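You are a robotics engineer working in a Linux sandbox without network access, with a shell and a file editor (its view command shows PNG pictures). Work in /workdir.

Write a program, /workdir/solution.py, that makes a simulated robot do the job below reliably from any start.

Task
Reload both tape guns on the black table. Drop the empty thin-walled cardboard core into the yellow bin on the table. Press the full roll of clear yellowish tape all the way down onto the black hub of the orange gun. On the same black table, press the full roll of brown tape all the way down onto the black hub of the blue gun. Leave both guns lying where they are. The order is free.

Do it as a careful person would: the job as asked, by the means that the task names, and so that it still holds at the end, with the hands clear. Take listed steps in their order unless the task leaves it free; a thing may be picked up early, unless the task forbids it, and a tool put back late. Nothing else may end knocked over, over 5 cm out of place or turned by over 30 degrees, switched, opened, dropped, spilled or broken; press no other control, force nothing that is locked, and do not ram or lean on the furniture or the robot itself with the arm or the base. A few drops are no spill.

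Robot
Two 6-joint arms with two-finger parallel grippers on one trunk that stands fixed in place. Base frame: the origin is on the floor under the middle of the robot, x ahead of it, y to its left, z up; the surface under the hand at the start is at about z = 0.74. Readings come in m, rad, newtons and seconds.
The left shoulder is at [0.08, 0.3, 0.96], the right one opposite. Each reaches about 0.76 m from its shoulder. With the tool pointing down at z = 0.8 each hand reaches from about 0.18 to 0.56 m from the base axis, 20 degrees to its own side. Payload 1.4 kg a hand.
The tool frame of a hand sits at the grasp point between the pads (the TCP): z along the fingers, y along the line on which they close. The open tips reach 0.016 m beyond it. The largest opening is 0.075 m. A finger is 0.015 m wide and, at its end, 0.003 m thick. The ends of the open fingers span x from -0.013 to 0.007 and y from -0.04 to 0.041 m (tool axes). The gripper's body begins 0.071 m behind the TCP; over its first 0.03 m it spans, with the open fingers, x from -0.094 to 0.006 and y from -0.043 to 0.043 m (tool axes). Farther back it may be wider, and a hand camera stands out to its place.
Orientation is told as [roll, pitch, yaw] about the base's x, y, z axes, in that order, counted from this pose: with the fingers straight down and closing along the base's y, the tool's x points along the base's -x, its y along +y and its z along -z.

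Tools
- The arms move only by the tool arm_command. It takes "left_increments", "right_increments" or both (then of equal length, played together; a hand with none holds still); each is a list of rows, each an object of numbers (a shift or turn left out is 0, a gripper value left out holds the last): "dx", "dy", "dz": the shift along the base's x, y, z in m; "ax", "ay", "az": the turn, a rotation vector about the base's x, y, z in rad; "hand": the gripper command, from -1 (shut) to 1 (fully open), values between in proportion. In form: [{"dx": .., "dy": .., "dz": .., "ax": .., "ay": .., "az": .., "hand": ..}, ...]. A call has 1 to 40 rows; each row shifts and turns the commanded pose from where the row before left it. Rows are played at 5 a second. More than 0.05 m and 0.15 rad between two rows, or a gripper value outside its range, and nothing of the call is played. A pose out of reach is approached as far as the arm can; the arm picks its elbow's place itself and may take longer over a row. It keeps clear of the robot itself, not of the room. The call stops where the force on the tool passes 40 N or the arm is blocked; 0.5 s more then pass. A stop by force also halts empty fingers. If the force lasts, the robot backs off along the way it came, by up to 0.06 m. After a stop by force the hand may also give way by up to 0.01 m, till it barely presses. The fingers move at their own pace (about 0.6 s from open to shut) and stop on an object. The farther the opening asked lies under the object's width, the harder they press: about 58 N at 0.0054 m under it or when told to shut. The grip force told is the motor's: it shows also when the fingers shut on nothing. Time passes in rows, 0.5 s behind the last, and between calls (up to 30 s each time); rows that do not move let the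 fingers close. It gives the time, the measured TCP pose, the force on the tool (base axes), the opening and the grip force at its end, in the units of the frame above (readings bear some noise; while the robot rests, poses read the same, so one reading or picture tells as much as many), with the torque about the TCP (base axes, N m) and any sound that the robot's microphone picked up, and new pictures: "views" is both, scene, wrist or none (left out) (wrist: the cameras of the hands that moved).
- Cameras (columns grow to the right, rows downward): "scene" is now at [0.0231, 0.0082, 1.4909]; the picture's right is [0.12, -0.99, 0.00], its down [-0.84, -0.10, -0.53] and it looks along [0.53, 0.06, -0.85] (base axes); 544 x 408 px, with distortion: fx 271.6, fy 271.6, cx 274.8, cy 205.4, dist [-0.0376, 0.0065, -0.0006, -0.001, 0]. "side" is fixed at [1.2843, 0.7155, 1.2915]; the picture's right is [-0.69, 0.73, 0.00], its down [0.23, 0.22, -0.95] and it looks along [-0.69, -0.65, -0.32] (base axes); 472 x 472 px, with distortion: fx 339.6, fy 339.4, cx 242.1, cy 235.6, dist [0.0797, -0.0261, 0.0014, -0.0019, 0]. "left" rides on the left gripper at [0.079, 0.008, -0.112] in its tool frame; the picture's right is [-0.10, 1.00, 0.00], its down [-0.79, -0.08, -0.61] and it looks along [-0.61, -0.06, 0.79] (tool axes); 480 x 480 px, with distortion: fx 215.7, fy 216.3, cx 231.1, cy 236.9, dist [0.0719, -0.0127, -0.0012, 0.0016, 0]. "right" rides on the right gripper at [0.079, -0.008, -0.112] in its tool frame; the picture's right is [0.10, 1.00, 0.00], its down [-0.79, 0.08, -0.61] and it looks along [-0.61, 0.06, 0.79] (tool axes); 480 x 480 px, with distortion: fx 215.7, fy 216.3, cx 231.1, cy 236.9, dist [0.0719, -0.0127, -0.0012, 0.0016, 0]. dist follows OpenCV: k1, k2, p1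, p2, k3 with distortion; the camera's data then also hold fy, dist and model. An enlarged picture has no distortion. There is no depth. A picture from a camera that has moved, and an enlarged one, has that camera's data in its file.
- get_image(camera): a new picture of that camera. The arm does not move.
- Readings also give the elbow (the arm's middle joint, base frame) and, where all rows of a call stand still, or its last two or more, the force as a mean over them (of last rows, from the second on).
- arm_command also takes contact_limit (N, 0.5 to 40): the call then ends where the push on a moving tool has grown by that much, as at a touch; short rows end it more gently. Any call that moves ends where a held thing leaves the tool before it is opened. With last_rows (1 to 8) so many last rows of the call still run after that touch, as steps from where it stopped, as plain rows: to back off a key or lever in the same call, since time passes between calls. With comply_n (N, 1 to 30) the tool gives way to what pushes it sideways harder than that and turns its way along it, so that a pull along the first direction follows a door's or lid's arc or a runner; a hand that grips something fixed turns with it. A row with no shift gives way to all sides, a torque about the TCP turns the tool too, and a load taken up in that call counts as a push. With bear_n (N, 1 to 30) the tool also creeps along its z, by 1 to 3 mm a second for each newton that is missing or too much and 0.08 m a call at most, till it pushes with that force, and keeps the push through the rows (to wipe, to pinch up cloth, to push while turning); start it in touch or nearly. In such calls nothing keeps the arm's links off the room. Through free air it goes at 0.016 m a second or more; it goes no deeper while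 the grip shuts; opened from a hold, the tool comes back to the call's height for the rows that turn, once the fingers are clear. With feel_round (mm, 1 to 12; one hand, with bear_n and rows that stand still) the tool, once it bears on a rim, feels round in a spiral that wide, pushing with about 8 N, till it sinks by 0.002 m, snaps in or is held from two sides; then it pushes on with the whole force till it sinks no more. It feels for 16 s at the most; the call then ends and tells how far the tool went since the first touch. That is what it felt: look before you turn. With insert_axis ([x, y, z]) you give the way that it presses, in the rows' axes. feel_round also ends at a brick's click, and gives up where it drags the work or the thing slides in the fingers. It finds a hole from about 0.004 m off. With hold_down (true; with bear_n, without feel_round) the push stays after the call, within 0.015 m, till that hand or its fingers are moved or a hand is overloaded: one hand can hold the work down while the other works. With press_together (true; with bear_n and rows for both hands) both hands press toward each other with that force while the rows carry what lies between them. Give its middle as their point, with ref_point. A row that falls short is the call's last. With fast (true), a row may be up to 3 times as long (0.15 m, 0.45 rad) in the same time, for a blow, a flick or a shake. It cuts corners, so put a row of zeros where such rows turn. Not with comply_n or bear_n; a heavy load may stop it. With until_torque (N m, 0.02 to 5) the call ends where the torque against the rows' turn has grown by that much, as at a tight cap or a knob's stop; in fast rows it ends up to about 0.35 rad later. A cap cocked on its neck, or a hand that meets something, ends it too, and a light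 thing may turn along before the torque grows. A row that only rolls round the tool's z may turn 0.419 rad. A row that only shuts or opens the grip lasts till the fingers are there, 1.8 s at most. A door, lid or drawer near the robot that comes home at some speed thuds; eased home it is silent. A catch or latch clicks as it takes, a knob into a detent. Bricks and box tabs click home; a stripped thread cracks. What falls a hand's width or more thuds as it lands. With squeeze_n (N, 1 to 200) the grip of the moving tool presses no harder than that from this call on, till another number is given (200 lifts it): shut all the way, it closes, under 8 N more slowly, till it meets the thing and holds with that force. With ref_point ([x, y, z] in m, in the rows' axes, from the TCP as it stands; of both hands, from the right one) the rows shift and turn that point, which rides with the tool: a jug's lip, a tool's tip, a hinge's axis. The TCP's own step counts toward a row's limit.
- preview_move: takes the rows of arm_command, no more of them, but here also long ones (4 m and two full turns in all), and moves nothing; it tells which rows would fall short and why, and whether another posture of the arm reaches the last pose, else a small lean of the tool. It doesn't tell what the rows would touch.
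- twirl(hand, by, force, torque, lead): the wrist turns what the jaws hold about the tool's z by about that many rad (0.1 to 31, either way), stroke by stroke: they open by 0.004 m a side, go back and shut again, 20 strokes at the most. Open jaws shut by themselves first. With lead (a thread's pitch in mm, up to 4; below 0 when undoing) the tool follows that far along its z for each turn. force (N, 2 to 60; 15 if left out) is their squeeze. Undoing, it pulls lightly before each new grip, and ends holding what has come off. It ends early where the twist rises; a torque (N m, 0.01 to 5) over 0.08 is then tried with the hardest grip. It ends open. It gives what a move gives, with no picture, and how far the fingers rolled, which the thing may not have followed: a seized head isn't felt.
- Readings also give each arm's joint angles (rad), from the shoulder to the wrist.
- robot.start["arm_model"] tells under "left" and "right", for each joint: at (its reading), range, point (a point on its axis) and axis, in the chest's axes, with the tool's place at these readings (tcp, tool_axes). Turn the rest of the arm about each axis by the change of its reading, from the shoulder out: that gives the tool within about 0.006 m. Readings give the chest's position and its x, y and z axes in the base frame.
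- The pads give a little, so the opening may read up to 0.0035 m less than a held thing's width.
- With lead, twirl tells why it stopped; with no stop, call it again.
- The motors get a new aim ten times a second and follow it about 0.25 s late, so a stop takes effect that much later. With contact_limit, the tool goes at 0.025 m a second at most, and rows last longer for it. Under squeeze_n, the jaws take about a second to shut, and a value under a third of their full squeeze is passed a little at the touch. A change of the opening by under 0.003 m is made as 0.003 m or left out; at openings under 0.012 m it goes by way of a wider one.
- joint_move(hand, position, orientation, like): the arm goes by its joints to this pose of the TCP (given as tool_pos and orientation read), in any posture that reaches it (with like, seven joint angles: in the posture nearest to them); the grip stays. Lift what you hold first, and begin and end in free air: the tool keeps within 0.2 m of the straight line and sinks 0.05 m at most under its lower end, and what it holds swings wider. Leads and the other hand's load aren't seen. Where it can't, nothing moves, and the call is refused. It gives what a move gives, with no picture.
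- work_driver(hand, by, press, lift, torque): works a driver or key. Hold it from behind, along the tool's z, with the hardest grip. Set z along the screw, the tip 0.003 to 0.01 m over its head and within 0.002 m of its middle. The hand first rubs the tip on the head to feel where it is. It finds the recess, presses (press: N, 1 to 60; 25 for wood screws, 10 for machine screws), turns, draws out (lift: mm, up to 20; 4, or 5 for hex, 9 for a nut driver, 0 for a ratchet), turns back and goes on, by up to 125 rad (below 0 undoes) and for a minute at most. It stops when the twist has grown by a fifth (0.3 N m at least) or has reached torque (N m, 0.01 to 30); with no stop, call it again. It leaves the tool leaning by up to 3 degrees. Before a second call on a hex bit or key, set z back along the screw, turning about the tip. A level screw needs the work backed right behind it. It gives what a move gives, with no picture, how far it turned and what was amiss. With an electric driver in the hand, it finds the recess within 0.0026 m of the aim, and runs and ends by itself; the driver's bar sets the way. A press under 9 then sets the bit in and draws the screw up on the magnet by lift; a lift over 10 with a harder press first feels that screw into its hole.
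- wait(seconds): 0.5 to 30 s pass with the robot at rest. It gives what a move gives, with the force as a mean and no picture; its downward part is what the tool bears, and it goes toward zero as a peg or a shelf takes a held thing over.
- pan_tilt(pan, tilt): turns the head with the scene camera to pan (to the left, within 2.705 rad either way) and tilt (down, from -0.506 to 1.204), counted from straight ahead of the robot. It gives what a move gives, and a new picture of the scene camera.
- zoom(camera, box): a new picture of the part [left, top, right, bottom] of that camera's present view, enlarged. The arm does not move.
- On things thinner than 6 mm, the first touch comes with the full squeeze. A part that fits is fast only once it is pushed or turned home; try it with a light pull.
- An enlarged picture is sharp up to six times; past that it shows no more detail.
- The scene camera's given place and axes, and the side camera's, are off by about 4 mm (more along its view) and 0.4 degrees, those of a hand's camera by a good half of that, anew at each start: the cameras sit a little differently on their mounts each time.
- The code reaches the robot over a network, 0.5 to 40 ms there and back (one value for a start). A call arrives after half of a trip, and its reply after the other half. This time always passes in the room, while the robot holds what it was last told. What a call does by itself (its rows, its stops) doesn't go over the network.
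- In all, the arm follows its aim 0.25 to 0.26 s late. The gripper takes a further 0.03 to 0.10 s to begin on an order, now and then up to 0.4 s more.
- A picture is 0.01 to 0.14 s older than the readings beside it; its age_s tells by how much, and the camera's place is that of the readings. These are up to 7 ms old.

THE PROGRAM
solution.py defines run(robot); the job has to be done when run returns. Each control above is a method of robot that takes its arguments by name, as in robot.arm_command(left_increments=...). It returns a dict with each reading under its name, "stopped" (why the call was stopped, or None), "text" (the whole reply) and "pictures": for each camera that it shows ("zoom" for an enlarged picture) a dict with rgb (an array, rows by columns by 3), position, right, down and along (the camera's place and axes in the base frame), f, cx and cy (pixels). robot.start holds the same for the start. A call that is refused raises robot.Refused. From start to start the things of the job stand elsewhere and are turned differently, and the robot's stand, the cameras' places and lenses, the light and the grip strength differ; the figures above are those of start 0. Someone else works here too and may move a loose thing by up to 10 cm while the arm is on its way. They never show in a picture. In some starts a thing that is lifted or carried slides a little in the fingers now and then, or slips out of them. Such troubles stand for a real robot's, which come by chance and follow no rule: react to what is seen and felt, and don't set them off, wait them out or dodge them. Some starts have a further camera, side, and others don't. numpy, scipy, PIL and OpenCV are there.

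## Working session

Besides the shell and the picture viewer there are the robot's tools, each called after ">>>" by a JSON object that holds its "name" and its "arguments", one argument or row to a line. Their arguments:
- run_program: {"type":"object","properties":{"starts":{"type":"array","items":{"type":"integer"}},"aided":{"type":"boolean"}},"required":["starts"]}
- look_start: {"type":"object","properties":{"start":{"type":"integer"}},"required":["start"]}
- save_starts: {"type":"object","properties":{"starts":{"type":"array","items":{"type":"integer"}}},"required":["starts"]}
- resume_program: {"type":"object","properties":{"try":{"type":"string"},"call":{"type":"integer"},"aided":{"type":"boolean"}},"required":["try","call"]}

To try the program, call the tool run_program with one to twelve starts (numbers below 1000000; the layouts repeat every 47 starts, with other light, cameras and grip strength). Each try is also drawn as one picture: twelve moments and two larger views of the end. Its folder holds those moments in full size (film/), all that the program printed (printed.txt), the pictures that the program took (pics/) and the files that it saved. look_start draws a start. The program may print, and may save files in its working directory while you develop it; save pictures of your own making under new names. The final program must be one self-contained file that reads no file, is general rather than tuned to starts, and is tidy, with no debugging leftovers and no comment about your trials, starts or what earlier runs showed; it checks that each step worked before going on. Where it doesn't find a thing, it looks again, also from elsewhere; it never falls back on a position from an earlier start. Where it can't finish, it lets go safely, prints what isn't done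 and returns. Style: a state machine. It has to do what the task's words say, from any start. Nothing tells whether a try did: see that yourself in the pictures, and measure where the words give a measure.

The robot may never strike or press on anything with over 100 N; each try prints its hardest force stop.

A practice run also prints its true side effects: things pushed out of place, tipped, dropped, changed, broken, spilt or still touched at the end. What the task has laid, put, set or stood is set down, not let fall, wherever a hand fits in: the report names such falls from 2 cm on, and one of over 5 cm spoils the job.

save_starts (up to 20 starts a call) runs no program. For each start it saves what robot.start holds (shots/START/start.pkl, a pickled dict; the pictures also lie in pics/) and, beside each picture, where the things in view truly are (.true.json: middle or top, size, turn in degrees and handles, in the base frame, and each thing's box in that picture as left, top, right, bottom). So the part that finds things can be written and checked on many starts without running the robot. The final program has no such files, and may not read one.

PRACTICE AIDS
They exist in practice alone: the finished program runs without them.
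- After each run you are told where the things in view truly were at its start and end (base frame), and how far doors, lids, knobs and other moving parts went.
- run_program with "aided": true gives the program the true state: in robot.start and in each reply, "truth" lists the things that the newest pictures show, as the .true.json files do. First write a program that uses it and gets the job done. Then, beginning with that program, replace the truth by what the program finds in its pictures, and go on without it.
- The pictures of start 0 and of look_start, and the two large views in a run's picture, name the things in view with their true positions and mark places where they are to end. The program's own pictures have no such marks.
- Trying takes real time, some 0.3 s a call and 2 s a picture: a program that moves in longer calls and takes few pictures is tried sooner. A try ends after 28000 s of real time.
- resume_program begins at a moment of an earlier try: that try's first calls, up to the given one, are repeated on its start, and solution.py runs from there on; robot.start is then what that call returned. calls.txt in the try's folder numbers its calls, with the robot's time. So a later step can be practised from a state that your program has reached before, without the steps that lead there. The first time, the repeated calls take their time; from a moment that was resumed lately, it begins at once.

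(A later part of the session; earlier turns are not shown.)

View /workdir/v/last12177.png

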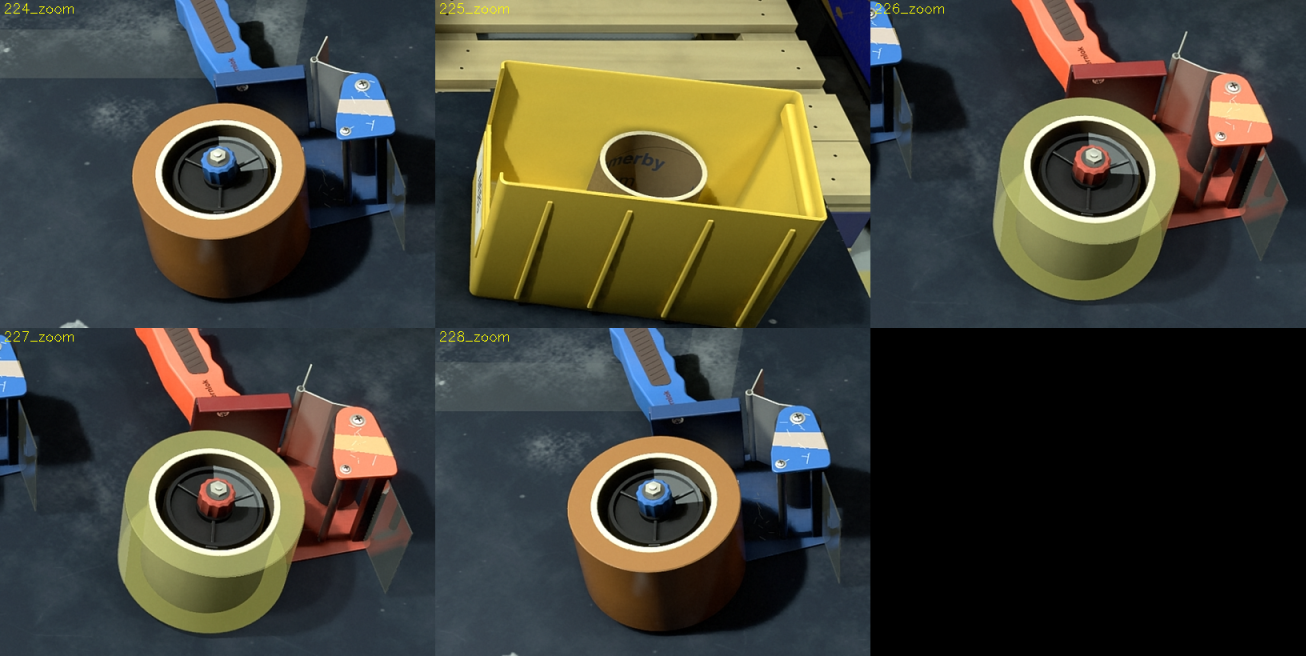

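>>> {"name": "run_program", "arguments": {
  "starts": [141048,145796,150546,155294,160044,164794,169542,174291,179039,183787,188536,193284],
  "aided": false
}}

```text
start 141048: the program ran to its end; ended at 211 s after 174 calls; force stops 0; side effects: none; picture: runs/021_start141048/film.png
truly, at the start (base frame, m): empty tape core middle [0.279, -0.319, 0.776], turned -147.0 degrees; parts bin middle [0.704, -0.351, 0.802], turned -30.0 degrees; clear tape roll middle [0.425, -0.373, 0.776], turned -82.0 degrees; orange tape gun hub top [0.497, -0.078, 0.746], turned -90.0 degrees; brown tape stock roll middle [0.319, 0.35, 0.776], turned 164.0 degrees; blue tape gun hub top [0.56, 0.17, 0.747], turned -90.0 degrees; clear tape end middle [0.414, -0.317, 0.776], turned to 0.0 degrees (shut 0.0, open 140.0); third clear tape length middle [0.476, -0.4, 0.776], turned to 0.0 degrees (shut 0.0, open 140.0); second clear tape length middle [0.462, -0.417, 0.776], turned to -0.0 degrees (shut 0.0, open 140.0); first clear tape length middle [0.443, -0.427, 0.776], turned to -0.0 degrees (shut 0.0, open 140.0); orange gun wiper middle [0.496, -0.196, 0.782], turned to 0.0 degrees (shut -20.0, open 50.0); blue gun brake knob middle [0.56, 0.17, 0.823], turned to 0.0 degrees (shut 0.0, open 180.0); orange gun roller middle [0.561, -0.176, 0.782], turned to -0.0 degrees (shut 0.0, open 360.0); blue gun hub spring middle [0.578, 0.201, 0.778], slid to -0.0 (shut 0.0, open 0.004); blue gun hub middle [0.56, 0.17, 0.777], turned to -0.1 degrees (shut 0.0, open 360.0); orange gun brake knob middle [0.497, -0.078, 0.823], turned to 0.0 degrees (shut 0.0, open 180.0)
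truly, at the end (base frame, m): empty tape core middle [0.717, -0.354, 0.78], turned 141.0 degrees; parts bin middle [0.704, -0.351, 0.802], turned -30.0 degrees; clear tape roll middle [0.496, -0.076, 0.782], turned -69.0 degrees; orange tape gun hub top [0.496, -0.076, 0.746], turned -91.0 degrees; brown tape stock roll middle [0.56, 0.167, 0.782], turned 172.0 degrees; blue tape gun hub top [0.56, 0.166, 0.746], turned -89.0 degrees
truly, parts that move: clear tape end turns from 0 (shut) to 140 (open) degrees: 0 at the start, 0 to 0 on the way, 0 at the end; third clear tape length turns from 0 (shut) to 140 (open) degrees: 0 at the start, 0 to 0 on the way, 0 at the end; second clear tape length turns from 0 (shut) to 140 (open) degrees: -0 at the start, -0 to -0 on the way, 0 at the end; first clear tape length turns from 0 (shut) to 140 (open) degrees: -0 at the start, -0 to -0 on the way, 0 at the end; orange gun wiper turns from -20 (shut) to 50 (open) degrees: 0 at the start, 0 to 0 on the way, -0 at the end; blue gun brake knob turns from 0 (shut) to 180 (open) degrees: 0 at the start, 0 to 0 on the way, 0 at the end; orange gun roller turns from 0 (shut) to 360 (open) degrees: -0 at the start, -0 to -0 on the way, -0 at the end; blue gun hub spring slides from 0 (shut) to 4 (open) mm: -0 at the start, -0 to 2.9 on the way, 2 at the end

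start 145796: the program ran to its end; ended at 204 s after 168 calls; force stops 0; side effects: none; picture: runs/021_start145796/film.png
truly, at the start (base frame, m): empty tape core middle [0.285, -0.122, 0.776], turned -115.0 degrees; parts bin middle [0.804, -0.381, 0.802], turned 108.0 degrees; clear tape roll middle [0.541, -0.312, 0.776], turned -131.0 degrees; orange tape gun hub top [0.447, -0.078, 0.746], turned -90.0 degrees; brown tape stock roll middle [0.391, 0.465, 0.776], turned 111.0 degrees; blue tape gun hub top [0.51, 0.17, 0.747], turned -90.0 degrees; orange gun wiper middle [0.446, -0.196, 0.782], turned to 0.0 degrees (shut -20.0, open 50.0); first clear tape length middle [0.512, -0.362, 0.776], turned to -0.0 degrees (shut 0.0, open 140.0); blue gun brake knob middle [0.51, 0.17, 0.823], turned to 0.0 degrees (shut 0.0, open 180.0); orange gun roller middle [0.511, -0.176, 0.782], turned to -0.0 degrees (shut 0.0, open 360.0); blue gun hub spring middle [0.528, 0.201, 0.778], slid to -0.0 (shut 0.0, open 0.004); blue gun hub middle [0.51, 0.17, 0.777], turned to -0.1 degrees (shut 0.0, open 360.0); orange gun tape guide middle [0.538, -0.158, 0.786], turned to -0.2 degrees (shut 0.0, open 38.0); orange gun brake knob middle [0.447, -0.078, 0.823], turned to 0.0 degrees (shut 0.0, open 180.0); orange gun hub middle [0.447, -0.079, 0.777], turned to -0.0 degrees (shut 0.0, open 360.0); orange gun hub spring middle [0.465, -0.047, 0.778], slid to -0.0 (shut 0.0, open 0.004)
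truly, at the end (base frame, m): empty tape core middle [0.825, -0.396, 0.78], turned -167.0 degrees; parts bin middle [0.804, -0.381, 0.802], turned 108.0 degrees; clear tape roll middle [0.446, -0.073, 0.782], turned -79.0 degrees; orange tape gun hub top [0.445, -0.074, 0.746], turned -92.0 degrees; brown tape stock roll middle [0.51, 0.168, 0.782], turned 74.0 degrees; blue tape gun hub top [0.509, 0.167, 0.746], turned -88.0 degrees
truly, parts that move: orange gun wiper turns from -20 (shut) to 50 (open) degrees: 0 at the start, 0 to 0 on the way, 0 at the end; first clear tape length turns from 0 (shut) to 140 (open) degrees: -0 at the start, -0.1 to -0 on the way, -0 at the end; blue gun brake knob turns from 0 (shut) to 180 (open) degrees: 0 at the start, 0 to 0 on the way, 0 at the end; orange gun roller turns from 0 (shut) to 360 (open) degrees: -0 at the start, -0 to -0 on the way, -0 at the end; blue gun hub spring slides from 0 (shut) to 4 (open) mm: -0 at the start, -0 to 1.4 on the way, 1.2 at the end; blue gun hub turns from 0 (shut) to 360 (open) degrees: -0.1 at the start, -2.3 to -0 on the way, -2.3 at the end; orange gun tape guide turns from 0 (shut) to 38 (open) degrees: -0.2 at the start, -0.2 to -0.2 on the way, -0.2 at the end; orange gun brake knob turns from 0 (shut) to 180 (open) degrees: 0 at the start, 0 to 0 on the way, 0 at the end

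start 150546: the program ran to its end; ended at 206 s after 168 calls; force stops 0; side effects: none; picture: runs/021_start150546/film.png
truly, at the start (base frame, m): empty tape core middle [0.284, -0.124, 0.776], turned -167.0 degrees; parts bin middle [0.8, -0.38, 0.802], turned 165.0 degrees; clear tape roll middle [0.429, -0.341, 0.776], turned -5.0 degrees; orange tape gun hub top [0.447, -0.078, 0.746], turned -90.0 degrees; brown tape stock roll middle [0.376, 0.442, 0.776], turned -104.0 degrees; blue tape gun hub top [0.51, 0.17, 0.747], turned -90.0 degrees; seventh clear tape length middle [0.389, -0.3, 0.776], turned to 0.0 degrees (shut 0.0, open 140.0); sixth clear tape length middle [0.407, -0.288, 0.776], turned to 0.0 degrees (shut 0.0, open 140.0); eighth clear tape length middle [0.377, -0.317, 0.776], turned to 0.0 degrees (shut 0.0, open 140.0); clear tape end middle [0.372, -0.338, 0.776], turned to 0.0 degrees (shut 0.0, open 140.0); orange gun wiper middle [0.446, -0.196, 0.782], turned to 0.0 degrees (shut -20.0, open 50.0); blue gun brake knob middle [0.51, 0.17, 0.823], turned to 0.0 degrees (shut 0.0, open 180.0); orange gun roller middle [0.511, -0.176, 0.782], turned to -0.0 degrees (shut 0.0, open 360.0); blue gun hub middle [0.51, 0.17, 0.777], turned to -0.1 degrees (shut 0.0, open 360.0); orange gun tape guide middle [0.538, -0.158, 0.786], turned to -0.2 degrees (shut 0.0, open 38.0); orange gun brake knob middle [0.447, -0.078, 0.823], turned to 0.0 degrees (shut 0.0, open 180.0)
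truly, at the end (base frame, m): empty tape core middle [0.816, -0.411, 0.78], turned 124.0 degrees; parts bin middle [0.8, -0.38, 0.802], turned 165.0 degrees; clear tape roll middle [0.448, -0.073, 0.782], turned -12.0 degrees; orange tape gun hub top [0.447, -0.074, 0.746], turned -92.0 degrees; brown tape stock roll middle [0.51, 0.166, 0.782], turned -142.0 degrees; blue tape gun hub top [0.509, 0.166, 0.746], turned -88.0 degrees
truly, parts that move: seventh clear tape length turns from 0 (shut) to 140 (open) degrees: 0 at the start, 0 to 0 on the way, 0 at the end; sixth clear tape length turns from 0 (shut) to 140 (open) degrees: 0 at the start, 0 to 0 on the way, 0 at the end; eighth clear tape length turns from 0 (shut) to 140 (open) degrees: 0 at the start, 0 to 0 on the way, 0 at the end; clear tape end turns from 0 (shut) to 140 (open) degrees: 0 at the start, 0 to 0 on the way, 0 at the end; orange gun wiper turns from -20 (shut) to 50 (open) degrees: 0 at the start, 0 to 0 on the way, 0 at the end; blue gun brake knob turns from 0 (shut) to 180 (open) degrees: 0 at the start, 0 to 0 on the way, 0 at the end; orange gun roller turns from 0 (shut) to 360 (open) degrees: -0 at the start, -0 to -0 on the way, -0 at the end; blue gun hub turns from 0 (shut) to 360 (open) degrees: -0.1 at the start, -0.2 to 3.2 on the way, 3.2 at the end

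start 155294: the program ran to its end; ended at 207 s after 173 calls; force stops 0; side effects: none; picture: runs/021_start155294/film.png
truly, at the start (base frame, m): empty tape core middle [0.368, -0.288, 0.776], turned -113.0 degrees; parts bin middle [0.769, -0.384, 0.802], turned 102.0 degrees; clear tape roll middle [0.524, -0.491, 0.776], turned 168.0 degrees; orange tape gun hub top [0.497, -0.128, 0.746], turned -90.0 degrees; brown tape stock roll middle [0.338, 0.238, 0.776], turned -115.0 degrees; blue tape gun hub top [0.56, 0.12, 0.747], turned -90.0 degrees; orange gun wiper middle [0.496, -0.246, 0.782], turned to 0.0 degrees (shut -20.0, open 50.0); orange gun roller middle [0.561, -0.226, 0.782], turned to -0.0 degrees (shut 0.0, open 360.0); orange gun brake knob middle [0.497, -0.128, 0.823], turned to 0.0 degrees (shut 0.0, open 180.0); orange gun hub middle [0.497, -0.129, 0.777], turned to -0.0 degrees (shut 0.0, open 360.0); first clear tape length middle [0.467, -0.489, 0.776], turned to -0.0 degrees (shut 0.0, open 140.0); orange gun tape guide middle [0.588, -0.208, 0.786], turned to -0.2 degrees (shut 0.0, open 38.0); second clear tape length middle [0.47, -0.511, 0.776], turned to -0.0 degrees (shut 0.0, open 140.0); blue gun brake knob middle [0.56, 0.12, 0.823], turned to 0.0 degrees (shut 0.0, open 180.0); orange gun hub spring middle [0.515, -0.097, 0.778], slid to -0.0 (shut 0.0, open 0.004); blue gun hub spring middle [0.578, 0.151, 0.778], slid to -0.0 (shut 0.0, open 0.004)
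truly, at the end (base frame, m): empty tape core middle [0.764, -0.385, 0.78], turned -120.0 degrees; parts bin middle [0.769, -0.384, 0.802], turned 102.0 degrees; clear tape roll middle [0.5, -0.123, 0.782], turned 175.0 degrees; orange tape gun hub top [0.499, -0.123, 0.746], turned -92.0 degrees; brown tape stock roll middle [0.56, 0.117, 0.782], turned -113.0 degrees
truly, parts that move: orange gun wiper turns from -20 (shut) to 50 (open) degrees: 0 at the start, -0.1 to 0 on the way, -0 at the end; orange gun roller turns from 0 (shut) to 360 (open) degrees: -0 at the start, -0 to -0 on the way, -0 at the end; orange gun brake knob turns from 0 (shut) to 180 (open) degrees: 0 at the start, 0 to 0 on the way, 0 at the end; orange gun hub turns from 0 (shut) to 360 (open) degrees: -0 at the start, -2.4 to 1.9 on the way, -2.4 at the end; first clear tape length turns from 0 (shut) to 140 (open) degrees: -0 at the start, -0.1 to -0 on the way, -0 at the end; orange gun tape guide turns from 0 (shut) to 38 (open) degrees: -0.2 at the start, -0.2 to -0.2 on the way, -0.2 at the end; second clear tape length turns from 0 (shut) to 140 (open) degrees: -0 at the start, -0.1 to -0 on the way, 0 at the end; blue gun brake knob turns from 0 (shut) to 180 (open) degrees: 0 at the start, 0 to 0 on the way, 0 at the end

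start 160044: the program ran to its end; ended at 222 s after 183 calls; force stops 0; side effects: none; picture: runs/021_start160044/film.png
truly, at the start (base frame, m): empty tape core middle [0.327, -0.269, 0.776], turned -10.0 degrees; parts bin middle [0.714, -0.393, 0.802], turned -3.0 degrees; clear tape roll middle [0.531, -0.355, 0.776], turned -131.0 degrees; orange tape gun hub top [0.447, -0.128, 0.746], turned -90.0 degrees; brown tape stock roll middle [0.343, 0.319, 0.776], turned -104.0 degrees; blue tape gun hub top [0.51, 0.12, 0.747], turned -90.0 degrees; orange gun wiper middle [0.446, -0.246, 0.782], turned to 0.0 degrees (shut -20.0, open 50.0); orange gun roller middle [0.511, -0.226, 0.782], turned to -0.0 degrees (shut 0.0, open 360.0); first clear tape length middle [0.502, -0.405, 0.776], turned to -0.0 degrees (shut 0.0, open 140.0); orange gun brake knob middle [0.447, -0.128, 0.823], turned to 0.0 degrees (shut 0.0, open 180.0); orange gun tape guide middle [0.538, -0.208, 0.786], turned to -0.2 degrees (shut 0.0, open 38.0); second clear tape length middle [0.522, -0.412, 0.776], turned to -0.0 degrees (shut 0.0, open 140.0); orange gun hub middle [0.447, -0.129, 0.777], turned to -0.0 degrees (shut 0.0, open 360.0); third clear tape length middle [0.544, -0.411, 0.776], turned to 0.0 degrees (shut 0.0, open 140.0); blue gun brake knob middle [0.51, 0.12, 0.823], turned to 0.0 degrees (shut 0.0, open 180.0); fourth clear tape length middle [0.563, -0.403, 0.776], turned to 0.0 degrees (shut 0.0, open 140.0)
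truly, at the end (base frame, m): empty tape core middle [0.741, -0.36, 0.78], turned -49.0 degrees; parts bin middle [0.714, -0.393, 0.802], turned -3.0 degrees; clear tape roll middle [0.449, -0.124, 0.782], turned -140.0 degrees; brown tape stock roll middle [0.509, 0.117, 0.782], turned -85.0 degrees; blue tape gun hub top [0.508, 0.116, 0.746], turned -88.0 degrees
truly, parts that move: orange gun wiper turns from -20 (shut) to 50 (open) degrees: 0 at the start, 0 to 0 on the way, -0 at the end; orange gun roller turns from 0 (shut) to 360 (open) degrees: -0 at the start, -0 to -0 on the way, -0 at the end; first clear tape length turns from 0 (shut) to 140 (open) degrees: -0 at the start, -0.1 to -0 on the way, -0 at the end; orange gun brake knob turns from 0 (shut) to 180 (open) degrees: 0 at the start, 0 to 0 on the way, 0 at the end; orange gun tape guide turns from 0 (shut) to 38 (open) degrees: -0.2 at the start, -0.2 to -0.2 on the way, -0.2 at the end; second clear tape length turns from 0 (shut) to 140 (open) degrees: -0 at the start, -0 to -0 on the way, 0 at the end; orange gun hub turns from 0 (shut) to 360 (open) degrees: -0 at the start, -3.9 to 0.1 on the way, -3.8 at the end; third clear tape length turns from 0 (shut) to 140 (open) degrees: 0 at the start, 0 to 0 on the way, -0 at the end
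Setback in APPROACH: the brown tube isn't where it was.

start 164794: the program ran to its end; ended at 212 s after 173 calls; force stops 0; side effects: none; picture: runs/021_start164794/film.png
truly, at the start (base frame, m): empty tape core middle [0.266, -0.125, 0.776], turned 64.0 degrees; parts bin middle [0.717, -0.407, 0.802], turned -5.0 degrees; clear tape roll middle [0.459, -0.438, 0.776], turned -73.0 degrees; orange tape gun hub top [0.497, -0.128, 0.746], turned -90.0 degrees; brown tape stock roll middle [0.43, 0.325, 0.776], turned -16.0 degrees; blue tape gun hub top [0.56, 0.12, 0.747], turned -90.0 degrees; clear tape end middle [0.44, -0.384, 0.776], turned to 0.0 degrees (shut 0.0, open 140.0); eighth clear tape length middle [0.461, -0.381, 0.776], turned to 0.0 degrees (shut 0.0, open 140.0); orange gun wiper middle [0.496, -0.246, 0.782], turned to 0.0 degrees (shut -20.0, open 50.0); orange gun brake knob middle [0.497, -0.128, 0.823], turned to 0.0 degrees (shut 0.0, open 180.0); orange gun roller middle [0.561, -0.226, 0.782], turned to -0.0 degrees (shut 0.0, open 360.0); orange gun hub middle [0.497, -0.129, 0.777], turned to -0.0 degrees (shut 0.0, open 360.0); orange gun tape guide middle [0.588, -0.208, 0.786], turned to -0.2 degrees (shut 0.0, open 38.0); blue gun brake knob middle [0.56, 0.12, 0.823], turned to 0.0 degrees (shut 0.0, open 180.0); orange gun hub spring middle [0.515, -0.097, 0.778], slid to -0.0 (shut 0.0, open 0.004); blue gun hub spring middle [0.578, 0.151, 0.778], slid to -0.0 (shut 0.0, open 0.004)
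truly, at the end (base frame, m): empty tape core middle [0.738, -0.439, 0.78], turned -14.0 degrees; parts bin middle [0.717, -0.407, 0.802], turned -5.0 degrees; clear tape roll middle [0.498, -0.124, 0.782], turned -70.0 degrees; brown tape stock roll middle [0.559, 0.116, 0.782], turned -34.0 degrees
truly, parts that move: clear tape end turns from 0 (shut) to 140 (open) degrees: 0 at the start, 0 to 0 on the way, 0 at the end; eighth clear tape length turns from 0 (shut) to 140 (open) degrees: 0 at the start, 0 to 0 on the way, 0 at the end; orange gun wiper turns from -20 (shut) to 50 (open) degrees: 0 at the start, 0 to 0 on the way, -0 at the end; orange gun brake knob turns from 0 (shut) to 180 (open) degrees: 0 at the start, 0 to 0 on the way, 0 at the end; orange gun roller turns from 0 (shut) to 360 (open) degrees: -0 at the start, -0 to -0 on the way, -0 at the end; orange gun hub turns from 0 (shut) to 360 (open) degrees: -0 at the start, -8.6 to -0 on the way, -8.3 at the end; orange gun tape guide turns from 0 (shut) to 38 (open) degrees: -0.2 at the start, -0.2 to -0.2 on the way, -0.2 at the end; blue gun brake knob turns from 0 (shut) to 180 (open) degrees: 0 at the start, 0 to 0 on the way, 0 at the end

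start 169542: the program ran to its end; ended at 226 s after 191 calls; force stops 0; side effects: none; picture: runs/021_start169542/film.png
truly, at the start (base frame, m): empty tape core middle [0.346, -0.118, 0.776], turned -82.0 degrees; parts bin middle [0.812, -0.329, 0.802], turned -129.0 degrees; clear tape roll middle [0.548, -0.307, 0.776], turned -81.0 degrees; orange tape gun hub top [0.497, -0.028, 0.746], turned -90.0 degrees; brown tape stock roll middle [0.339, 0.322, 0.776], turned -165.0 degrees; blue tape gun hub top [0.56, 0.22, 0.747], turned -90.0 degrees; blue gun brake knob middle [0.56, 0.22, 0.823], turned to 0.0 degrees (shut 0.0, open 180.0); eighth clear tape length middle [0.558, -0.25, 0.776], turned to 0.0 degrees (shut 0.0, open 140.0); orange gun wiper middle [0.496, -0.146, 0.782], turned to 0.0 degrees (shut -20.0, open 50.0); blue gun hub middle [0.56, 0.22, 0.777], turned to -0.1 degrees (shut 0.0, open 360.0); blue gun hub spring middle [0.578, 0.251, 0.778], slid to -0.0 (shut 0.0, open 0.004); seventh clear tape length middle [0.578, -0.258, 0.776], turned to 0.0 degrees (shut 0.0, open 140.0); sixth clear tape length middle [0.594, -0.272, 0.776], turned to 0.0 degrees (shut 0.0, open 140.0); orange gun roller middle [0.561, -0.126, 0.782], turned to -0.0 degrees (shut 0.0, open 360.0); blue gun wiper middle [0.559, 0.102, 0.782], turned to -0.0 degrees (shut -20.0, open 50.0); orange gun tape guide middle [0.588, -0.108, 0.786], turned to -0.2 degrees (shut 0.0, open 38.0)
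truly, at the end (base frame, m): empty tape core middle [0.828, -0.308, 0.78], turned -112.0 degrees; parts bin middle [0.812, -0.329, 0.802], turned -129.0 degrees; clear tape roll middle [0.499, -0.026, 0.782], turned -86.0 degrees; orange tape gun hub top [0.499, -0.027, 0.746], turned -91.0 degrees; brown tape stock roll middle [0.56, 0.22, 0.782], turned -174.0 degrees; blue tape gun hub top [0.559, 0.219, 0.746], turned -90.0 degrees
truly, parts that move: blue gun brake knob turns from 0 (shut) to 180 (open) degrees: 0 at the start, 0 to 0 on the way, 0 at the end; eighth clear tape length turns from 0 (shut) to 140 (open) degrees: 0 at the start, 0 to 0 on the way, 0 at the end; orange gun wiper turns from -20 (shut) to 50 (open) degrees: 0 at the start, 0 to 0 on the way, -0 at the end; blue gun hub turns from 0 (shut) to 360 (open) degrees: -0.1 at the start, -0.4 to 6 on the way, 5.9 at the end; blue gun hub spring slides from 0 (shut) to 4 (open) mm: -0 at the start, -0 to 2.2 on the way, 1.6 at the end; seventh clear tape length turns from 0 (shut) to 140 (open) degrees: 0 at the start, 0 to 0 on the way, 0 at the end; sixth clear tape length turns from 0 (shut) to 140 (open) degrees: 0 at the start, 0 to 0 on the way, 0 at the end; orange gun roller turns from 0 (shut) to 360 (open) degrees: -0 at the start, -0 to -0 on the way, -0 at the end
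Setback in APPROACH: the brown tube isn't where it was.

start 174291: the program ran to its end; ended at 208 s after 175 calls; force stops 0; side effects: none; picture: runs/021_start174291/film.png
truly, at the start (base frame, m): empty tape core middle [0.249, -0.138, 0.776], turned 53.0 degrees; parts bin middle [0.809, -0.284, 0.802], turned -104.0 degrees; clear tape roll middle [0.537, -0.245, 0.776], turned -81.0 degrees; orange tape gun hub top [0.497, -0.028, 0.746], turned -90.0 degrees; brown tape stock roll middle [0.391, 0.339, 0.776], turned -167.0 degrees; blue tape gun hub top [0.56, 0.22, 0.747], turned -90.0 degrees; blue gun brake knob middle [0.56, 0.22, 0.823], turned to 0.0 degrees (shut 0.0, open 180.0); orange gun wiper middle [0.496, -0.146, 0.782], turned to 0.0 degrees (shut -20.0, open 50.0); blue gun hub middle [0.56, 0.22, 0.777], turned to -0.1 degrees (shut 0.0, open 360.0); blue gun hub spring middle [0.578, 0.251, 0.778], slid to -0.0 (shut 0.0, open 0.004); seventh clear tape length middle [0.567, -0.196, 0.776], turned to 0.0 degrees (shut 0.0, open 140.0); orange gun roller middle [0.561, -0.126, 0.782], turned to -0.0 degrees (shut 0.0, open 360.0); blue gun wiper middle [0.559, 0.102, 0.782], turned to -0.0 degrees (shut -20.0, open 50.0); orange gun tape guide middle [0.588, -0.108, 0.786], turned to -0.2 degrees (shut 0.0, open 38.0); orange gun brake knob middle [0.497, -0.028, 0.823], turned to 0.0 degrees (shut 0.0, open 180.0); blue gun roller middle [0.624, 0.122, 0.782], turned to 1.9 degrees (shut 0.0, open 360.0)
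truly, at the end (base frame, m): empty tape core middle [0.812, -0.284, 0.78], turned -20.0 degrees; parts bin middle [0.809, -0.284, 0.802], turned -104.0 degrees; clear tape roll middle [0.495, -0.025, 0.782], turned -34.0 degrees; orange tape gun hub top [0.495, -0.025, 0.746], turned -91.0 degrees; brown tape stock roll middle [0.559, 0.217, 0.782], turned -180.0 degrees; blue tape gun hub top [0.559, 0.216, 0.746], turned -88.0 degrees
truly, parts that move: blue gun brake knob turns from 0 (shut) to 180 (open) degrees: 0 at the start, 0 to 0 on the way, 0 at the end; orange gun wiper turns from -20 (shut) to 50 (open) degrees: 0 at the start, 0 to 0 on the way, -0 at the end; blue gun hub turns from 0 (shut) to 360 (open) degrees: -0.1 at the start, -1.9 to -0.1 on the way, -1.3 at the end; blue gun hub spring slides from 0 (shut) to 4 (open) mm: -0 at the start, -0 to 1.9 on the way, 1.6 at the end; seventh clear tape length turns from 0 (shut) to 140 (open) degrees: 0 at the start, 0 to 0 on the way, 0 at the end; orange gun roller turns from 0 (shut) to 360 (open) degrees: -0 at the start, -0 to -0 on the way, -0 at the end; blue gun wiper turns from -20 (shut) to 50 (open) degrees: -0 at the start, -0 to -0 on the way, 0 at the end; orange gun tape guide turns from 0 (shut) to 38 (open) degrees: -0.2 at the start, -0.2 to -0.2 on the way, -0.2 at the end

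start 179039: the program ran to its end; ended at 212 s after 174 calls; force stops 0; side effects: none; picture: runs/021_start179039/film.png
truly, at the start (base frame, m): empty tape core middle [0.252, -0.164, 0.776], turned -144.0 degrees; parts bin middle [0.736, -0.426, 0.802], turned -71.0 degrees; clear tape roll middle [0.45, -0.379, 0.776], turned -90.0 degrees; orange tape gun hub top [0.447, -0.178, 0.746], turned -90.0 degrees; brown tape stock roll middle [0.449, 0.332, 0.776], turned -148.0 degrees; blue tape gun hub top [0.51, 0.07, 0.747], turned -90.0 degrees; orange gun wiper middle [0.446, -0.296, 0.782], turned to 0.0 degrees (shut -20.0, open 50.0); orange gun brake knob middle [0.447, -0.178, 0.823], turned to 0.0 degrees (shut 0.0, open 180.0); orange gun roller middle [0.511, -0.276, 0.782], turned to -0.0 degrees (shut 0.0, open 360.0); orange gun hub middle [0.447, -0.179, 0.777], turned to -0.0 degrees (shut 0.0, open 360.0); orange gun tape guide middle [0.538, -0.258, 0.786], turned to -0.2 degrees (shut 0.0, open 38.0); orange gun hub spring middle [0.465, -0.147, 0.778], slid to -0.0 (shut 0.0, open 0.004); orange tape gun middle [0.537, -0.216, 0.782], turned -90.0 degrees; blue gun hub spring middle [0.528, 0.101, 0.778], slid to -0.0 (shut 0.0, open 0.004); blue gun brake knob middle [0.51, 0.07, 0.823], turned to 0.0 degrees (shut 0.0, open 180.0); blue gun hub middle [0.51, 0.07, 0.777], turned to -0.1 degrees (shut 0.0, open 360.0)
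truly, at the end (base frame, m): empty tape core middle [0.719, -0.434, 0.78], turned 151.0 degrees; parts bin middle [0.736, -0.426, 0.802], turned -71.0 degrees; clear tape roll middle [0.449, -0.174, 0.782], turned -95.0 degrees; orange tape gun hub top [0.449, -0.175, 0.746], turned -92.0 degrees; brown tape stock roll middle [0.51, 0.069, 0.782], turned -173.0 degrees; blue tape gun hub top [0.51, 0.069, 0.746], turned -90.0 degrees; orange gun wiper middle [0.444, -0.293, 0.782], turned to -0.0 degrees (shut -20.0, open 50.0)
truly, parts that move: orange gun wiper turns from -20 (shut) to 50 (open) degrees: 0 at the start, 0 to 0 on the way, -0 at the end; orange gun brake knob turns from 0 (shut) to 180 (open) degrees: 0 at the start, 0 to 0 on the way, 0 at the end; orange gun roller turns from 0 (shut) to 360 (open) degrees: -0 at the start, -0 to -0 on the way, -0 at the end; orange gun hub turns from 0 (shut) to 360 (open) degrees: -0 at the start, -4.9 to 1.5 on the way, -4.9 at the end; orange gun tape guide turns from 0 (shut) to 38 (open) degrees: -0.2 at the start, -0.2 to -0.2 on the way, -0.2 at the end; orange gun hub spring slides from 0 (shut) to 4 (open) mm: -0 at the start, -0 to 2.6 on the way, 1.8 at the end; blue gun hub spring slides from 0 (shut) to 4 (open) mm: -0 at the start, -0 to 2.3 on the way, 2.2 at the end; blue gun brake knob turns from 0 (shut) to 180 (open) degrees: 0 at the start, 0 to 0 on the way, 0 at the end

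start 183787: the program ran to its end; ended at 266 s after 223 calls; force stops 0; side effects: none; picture: runs/021_start183787/film.png
truly, at the start (base frame, m): empty tape core middle [0.325, -0.205, 0.776], turned -138.0 degrees; parts bin middle [0.814, -0.287, 0.802], turned 43.0 degrees; clear tape roll middle [0.544, -0.327, 0.776], turned -91.0 degrees; orange tape gun hub top [0.447, -0.078, 0.746], turned -90.0 degrees; brown tape stock roll middle [0.297, 0.349, 0.776], turned -26.0 degrees; blue tape gun hub top [0.51, 0.17, 0.747], turned -90.0 degrees; orange gun wiper middle [0.446, -0.196, 0.782], turned to 0.0 degrees (shut -20.0, open 50.0); blue gun brake knob middle [0.51, 0.17, 0.823], turned to 0.0 degrees (shut 0.0, open 180.0); blue gun hub spring middle [0.528, 0.201, 0.778], slid to -0.0 (shut 0.0, open 0.004); orange gun roller middle [0.511, -0.176, 0.782], turned to -0.0 degrees (shut 0.0, open 360.0); blue gun hub middle [0.51, 0.17, 0.777], turned to -0.1 degrees (shut 0.0, open 360.0); orange gun tape guide middle [0.538, -0.158, 0.786], turned to -0.2 degrees (shut 0.0, open 38.0); orange gun brake knob middle [0.447, -0.078, 0.823], turned to 0.0 degrees (shut 0.0, open 180.0); orange gun hub middle [0.447, -0.079, 0.777], turned to -0.0 degrees (shut 0.0, open 360.0); orange gun hub spring middle [0.465, -0.047, 0.778], slid to -0.0 (shut 0.0, open 0.004); orange tape gun middle [0.537, -0.116, 0.782], turned -90.0 degrees
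truly, at the end (base frame, m): empty tape core middle [0.801, -0.287, 0.787], turned -52.0 degrees; parts bin middle [0.814, -0.287, 0.802], turned 43.0 degrees; clear tape roll middle [0.444, -0.077, 0.782], turned -37.0 degrees; orange tape gun hub top [0.443, -0.077, 0.746], turned -90.0 degrees; brown tape stock roll middle [0.51, 0.168, 0.782], turned -9.0 degrees; blue tape gun hub top [0.51, 0.167, 0.746], turned -89.0 degrees
truly, parts that move: orange gun wiper turns from -20 (shut) to 50 (open) degrees: 0 at the start, 0 to 0 on the way, -0 at the end; blue gun brake knob turns from 0 (shut) to 180 (open) degrees: 0 at the start, 0 to 0 on the way, 0 at the end; blue gun hub spring slides from 0 (shut) to 4 (open) mm: -0 at the start, -0 to 2.1 on the way, 1.6 at the end; orange gun roller turns from 0 (shut) to 360 (open) degrees: -0 at the start, -0 to -0 on the way, -0 at the end; blue gun hub turns from 0 (shut) to 360 (open) degrees: -0.1 at the start, -10.4 to 2.8 on the way, -10.2 at the end; orange gun tape guide turns from 0 (shut) to 38 (open) degrees: -0.2 at the start, -0.2 to -0.2 on the way, -0.2 at the end; orange gun brake knob turns from 0 (shut) to 180 (open) degrees: 0 at the start, 0 to 0 on the way, 0 at the end; orange gun hub turns from 0 (shut) to 360 (open) degrees: -0 at the start, -4.1 to -0 on the way, -3.9 at the end
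Setback in MOUNT: the roll jams on top of the hub.

start 188536: the program ran to its end; ended at 206 s after 167 calls; force stops 0; side effects: none; picture: runs/021_start188536/film.png
truly, at the start (base frame, m): empty tape core middle [0.342, -0.308, 0.776], turned 175.0 degrees; parts bin middle [0.815, -0.34, 0.802], turned 129.0 degrees; clear tape roll middle [0.437, -0.482, 0.776], turned 146.0 degrees; orange tape gun hub top [0.447, -0.128, 0.746], turned -90.0 degrees; brown tape stock roll middle [0.273, 0.363, 0.776], turned -141.0 degrees; blue tape gun hub top [0.51, 0.12, 0.747], turned -90.0 degrees; orange gun wiper middle [0.446, -0.246, 0.782], turned to 0.0 degrees (shut -20.0, open 50.0); orange gun roller middle [0.511, -0.226, 0.782], turned to -0.0 degrees (shut 0.0, open 360.0); orange gun brake knob middle [0.447, -0.128, 0.823], turned to 0.0 degrees (shut 0.0, open 180.0); first clear tape length middle [0.384, -0.459, 0.776], turned to -0.0 degrees (shut 0.0, open 140.0); orange gun tape guide middle [0.538, -0.208, 0.786], turned to -0.2 degrees (shut 0.0, open 38.0); orange gun hub middle [0.447, -0.129, 0.777], turned to -0.0 degrees (shut 0.0, open 360.0); second clear tape length middle [0.38, -0.48, 0.776], turned to -0.0 degrees (shut 0.0, open 140.0); blue gun brake knob middle [0.51, 0.12, 0.823], turned to 0.0 degrees (shut 0.0, open 180.0); blue gun hub spring middle [0.528, 0.151, 0.778], slid to -0.0 (shut 0.0, open 0.004); blue gun hub middle [0.51, 0.12, 0.777], turned to -0.1 degrees (shut 0.0, open 360.0)
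truly, at the end (base frame, m): empty tape core middle [0.828, -0.363, 0.78], turned 159.0 degrees; parts bin middle [0.815, -0.34, 0.802], turned 130.0 degrees; clear tape roll middle [0.447, -0.124, 0.782], turned 162.0 degrees; orange tape gun hub top [0.447, -0.125, 0.746], turned -91.0 degrees; brown tape stock roll middle [0.509, 0.116, 0.782], turned -134.0 degrees; blue tape gun hub top [0.509, 0.115, 0.746], turned -88.0 degrees
truly, parts that move: orange gun wiper turns from -20 (shut) to 50 (open) degrees: 0 at the start, 0 to 0 on the way, -0 at the end; orange gun roller turns from 0 (shut) to 360 (open) degrees: -0 at the start, -0 to -0 on the way, -0 at the end; orange gun brake knob turns from 0 (shut) to 180 (open) degrees: 0 at the start, 0 to 0 on the way, 0 at the end; first clear tape length turns from 0 (shut) to 140 (open) degrees: -0 at the start, -0.1 to -0 on the way, 0 at the end; orange gun tape guide turns from 0 (shut) to 38 (open) degrees: -0.2 at the start, -0.2 to -0.2 on the way, -0.2 at the end; orange gun hub turns from 0 (shut) to 360 (open) degrees: -0 at the start, -1.7 to -0 on the way, -1.7 at the end; second clear tape length turns from 0 (shut) to 140 (open) degrees: -0 at the start, -0.1 to -0 on the way, -0 at the end; blue gun brake knob turns from 0 (shut) to 180 (open) degrees: 0 at the start, 0 to 0 on the way, 0 at the end

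start 193284: the program ran to its end; ended at 208 s after 170 calls; force stops 0; side effects: none; picture: runs/021_start193284/film.png
truly, at the start (base frame, m): empty tape core middle [0.306, -0.005, 0.776], turned 52.0 degrees; parts bin middle [0.81, -0.284, 0.802], turned -87.0 degrees; clear tape roll middle [0.471, -0.35, 0.776], turned 17.0 degrees; orange tape gun hub top [0.447, 0.022, 0.746], turned -90.0 degrees; brown tape stock roll middle [0.362, 0.339, 0.776], turned 9.0 degrees; blue tape gun hub top [0.51, 0.27, 0.747], turned -90.0 degrees; seventh clear tape length middle [0.418, -0.327, 0.776], turned to 0.0 degrees (shut 0.0, open 140.0); sixth clear tape length middle [0.43, -0.31, 0.776], turned to 0.0 degrees (shut 0.0, open 140.0); eighth clear tape length middle [0.414, -0.348, 0.776], turned to 0.0 degrees (shut 0.0, open 140.0); fifth clear tape length middle [0.448, -0.297, 0.776], turned to -0.0 degrees (shut 0.0, open 140.0); clear tape end middle [0.417, -0.369, 0.776], turned to 0.0 degrees (shut 0.0, open 140.0); blue gun brake knob middle [0.51, 0.27, 0.823], turned to 0.0 degrees (shut 0.0, open 180.0); blue gun hub middle [0.51, 0.27, 0.777], turned to -0.1 degrees (shut 0.0, open 360.0); blue gun hub spring middle [0.528, 0.301, 0.778], slid to -0.0 (shut 0.0, open 0.004); blue gun wiper middle [0.509, 0.152, 0.782], turned to -0.0 degrees (shut -20.0, open 50.0); orange gun wiper middle [0.446, -0.096, 0.782], turned to 0.0 degrees (shut -20.0, open 50.0)
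truly, at the end (base frame, m): empty tape core middle [0.827, -0.303, 0.78], turned 29.0 degrees; parts bin middle [0.81, -0.284, 0.802], turned -87.0 degrees; clear tape roll middle [0.445, 0.023, 0.782], turned 74.0 degrees; orange tape gun hub top [0.444, 0.023, 0.746], turned -90.0 degrees; brown tape stock roll middle [0.51, 0.267, 0.782], turned -12.0 degrees; blue tape gun hub top [0.509, 0.266, 0.746], turned -88.0 degrees
truly, parts that move: seventh clear tape length turns from 0 (shut) to 140 (open) degrees: 0 at the start, 0 to 0 on the way, 0 at the end; sixth clear tape length turns from 0 (shut) to 140 (open) degrees: 0 at the start, 0 to 0 on the way, 0 at the end; eighth clear tape length turns from 0 (shut) to 140 (open) degrees: 0 at the start, 0 to 0 on the way, 0 at the end; fifth clear tape length turns from 0 (shut) to 140 (open) degrees: -0 at the start, -0 to -0 on the way, 0 at the end; clear tape end turns from 0 (shut) to 140 (open) degrees: 0 at the start, 0 to 0 on the way, 0 at the end; blue gun brake knob turns from 0 (shut) to 180 (open) degrees: 0 at the start, 0 to 0 on the way, 0 at the end; blue gun hub turns from 0 (shut) to 360 (open) degrees: -0.1 at the start, -0.1 to 2.4 on the way, 1.4 at the end; blue gun hub spring slides from 0 (shut) to 4 (open) mm: -0 at the start, -0 to 1.5 on the way, 1.2 at the end
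```

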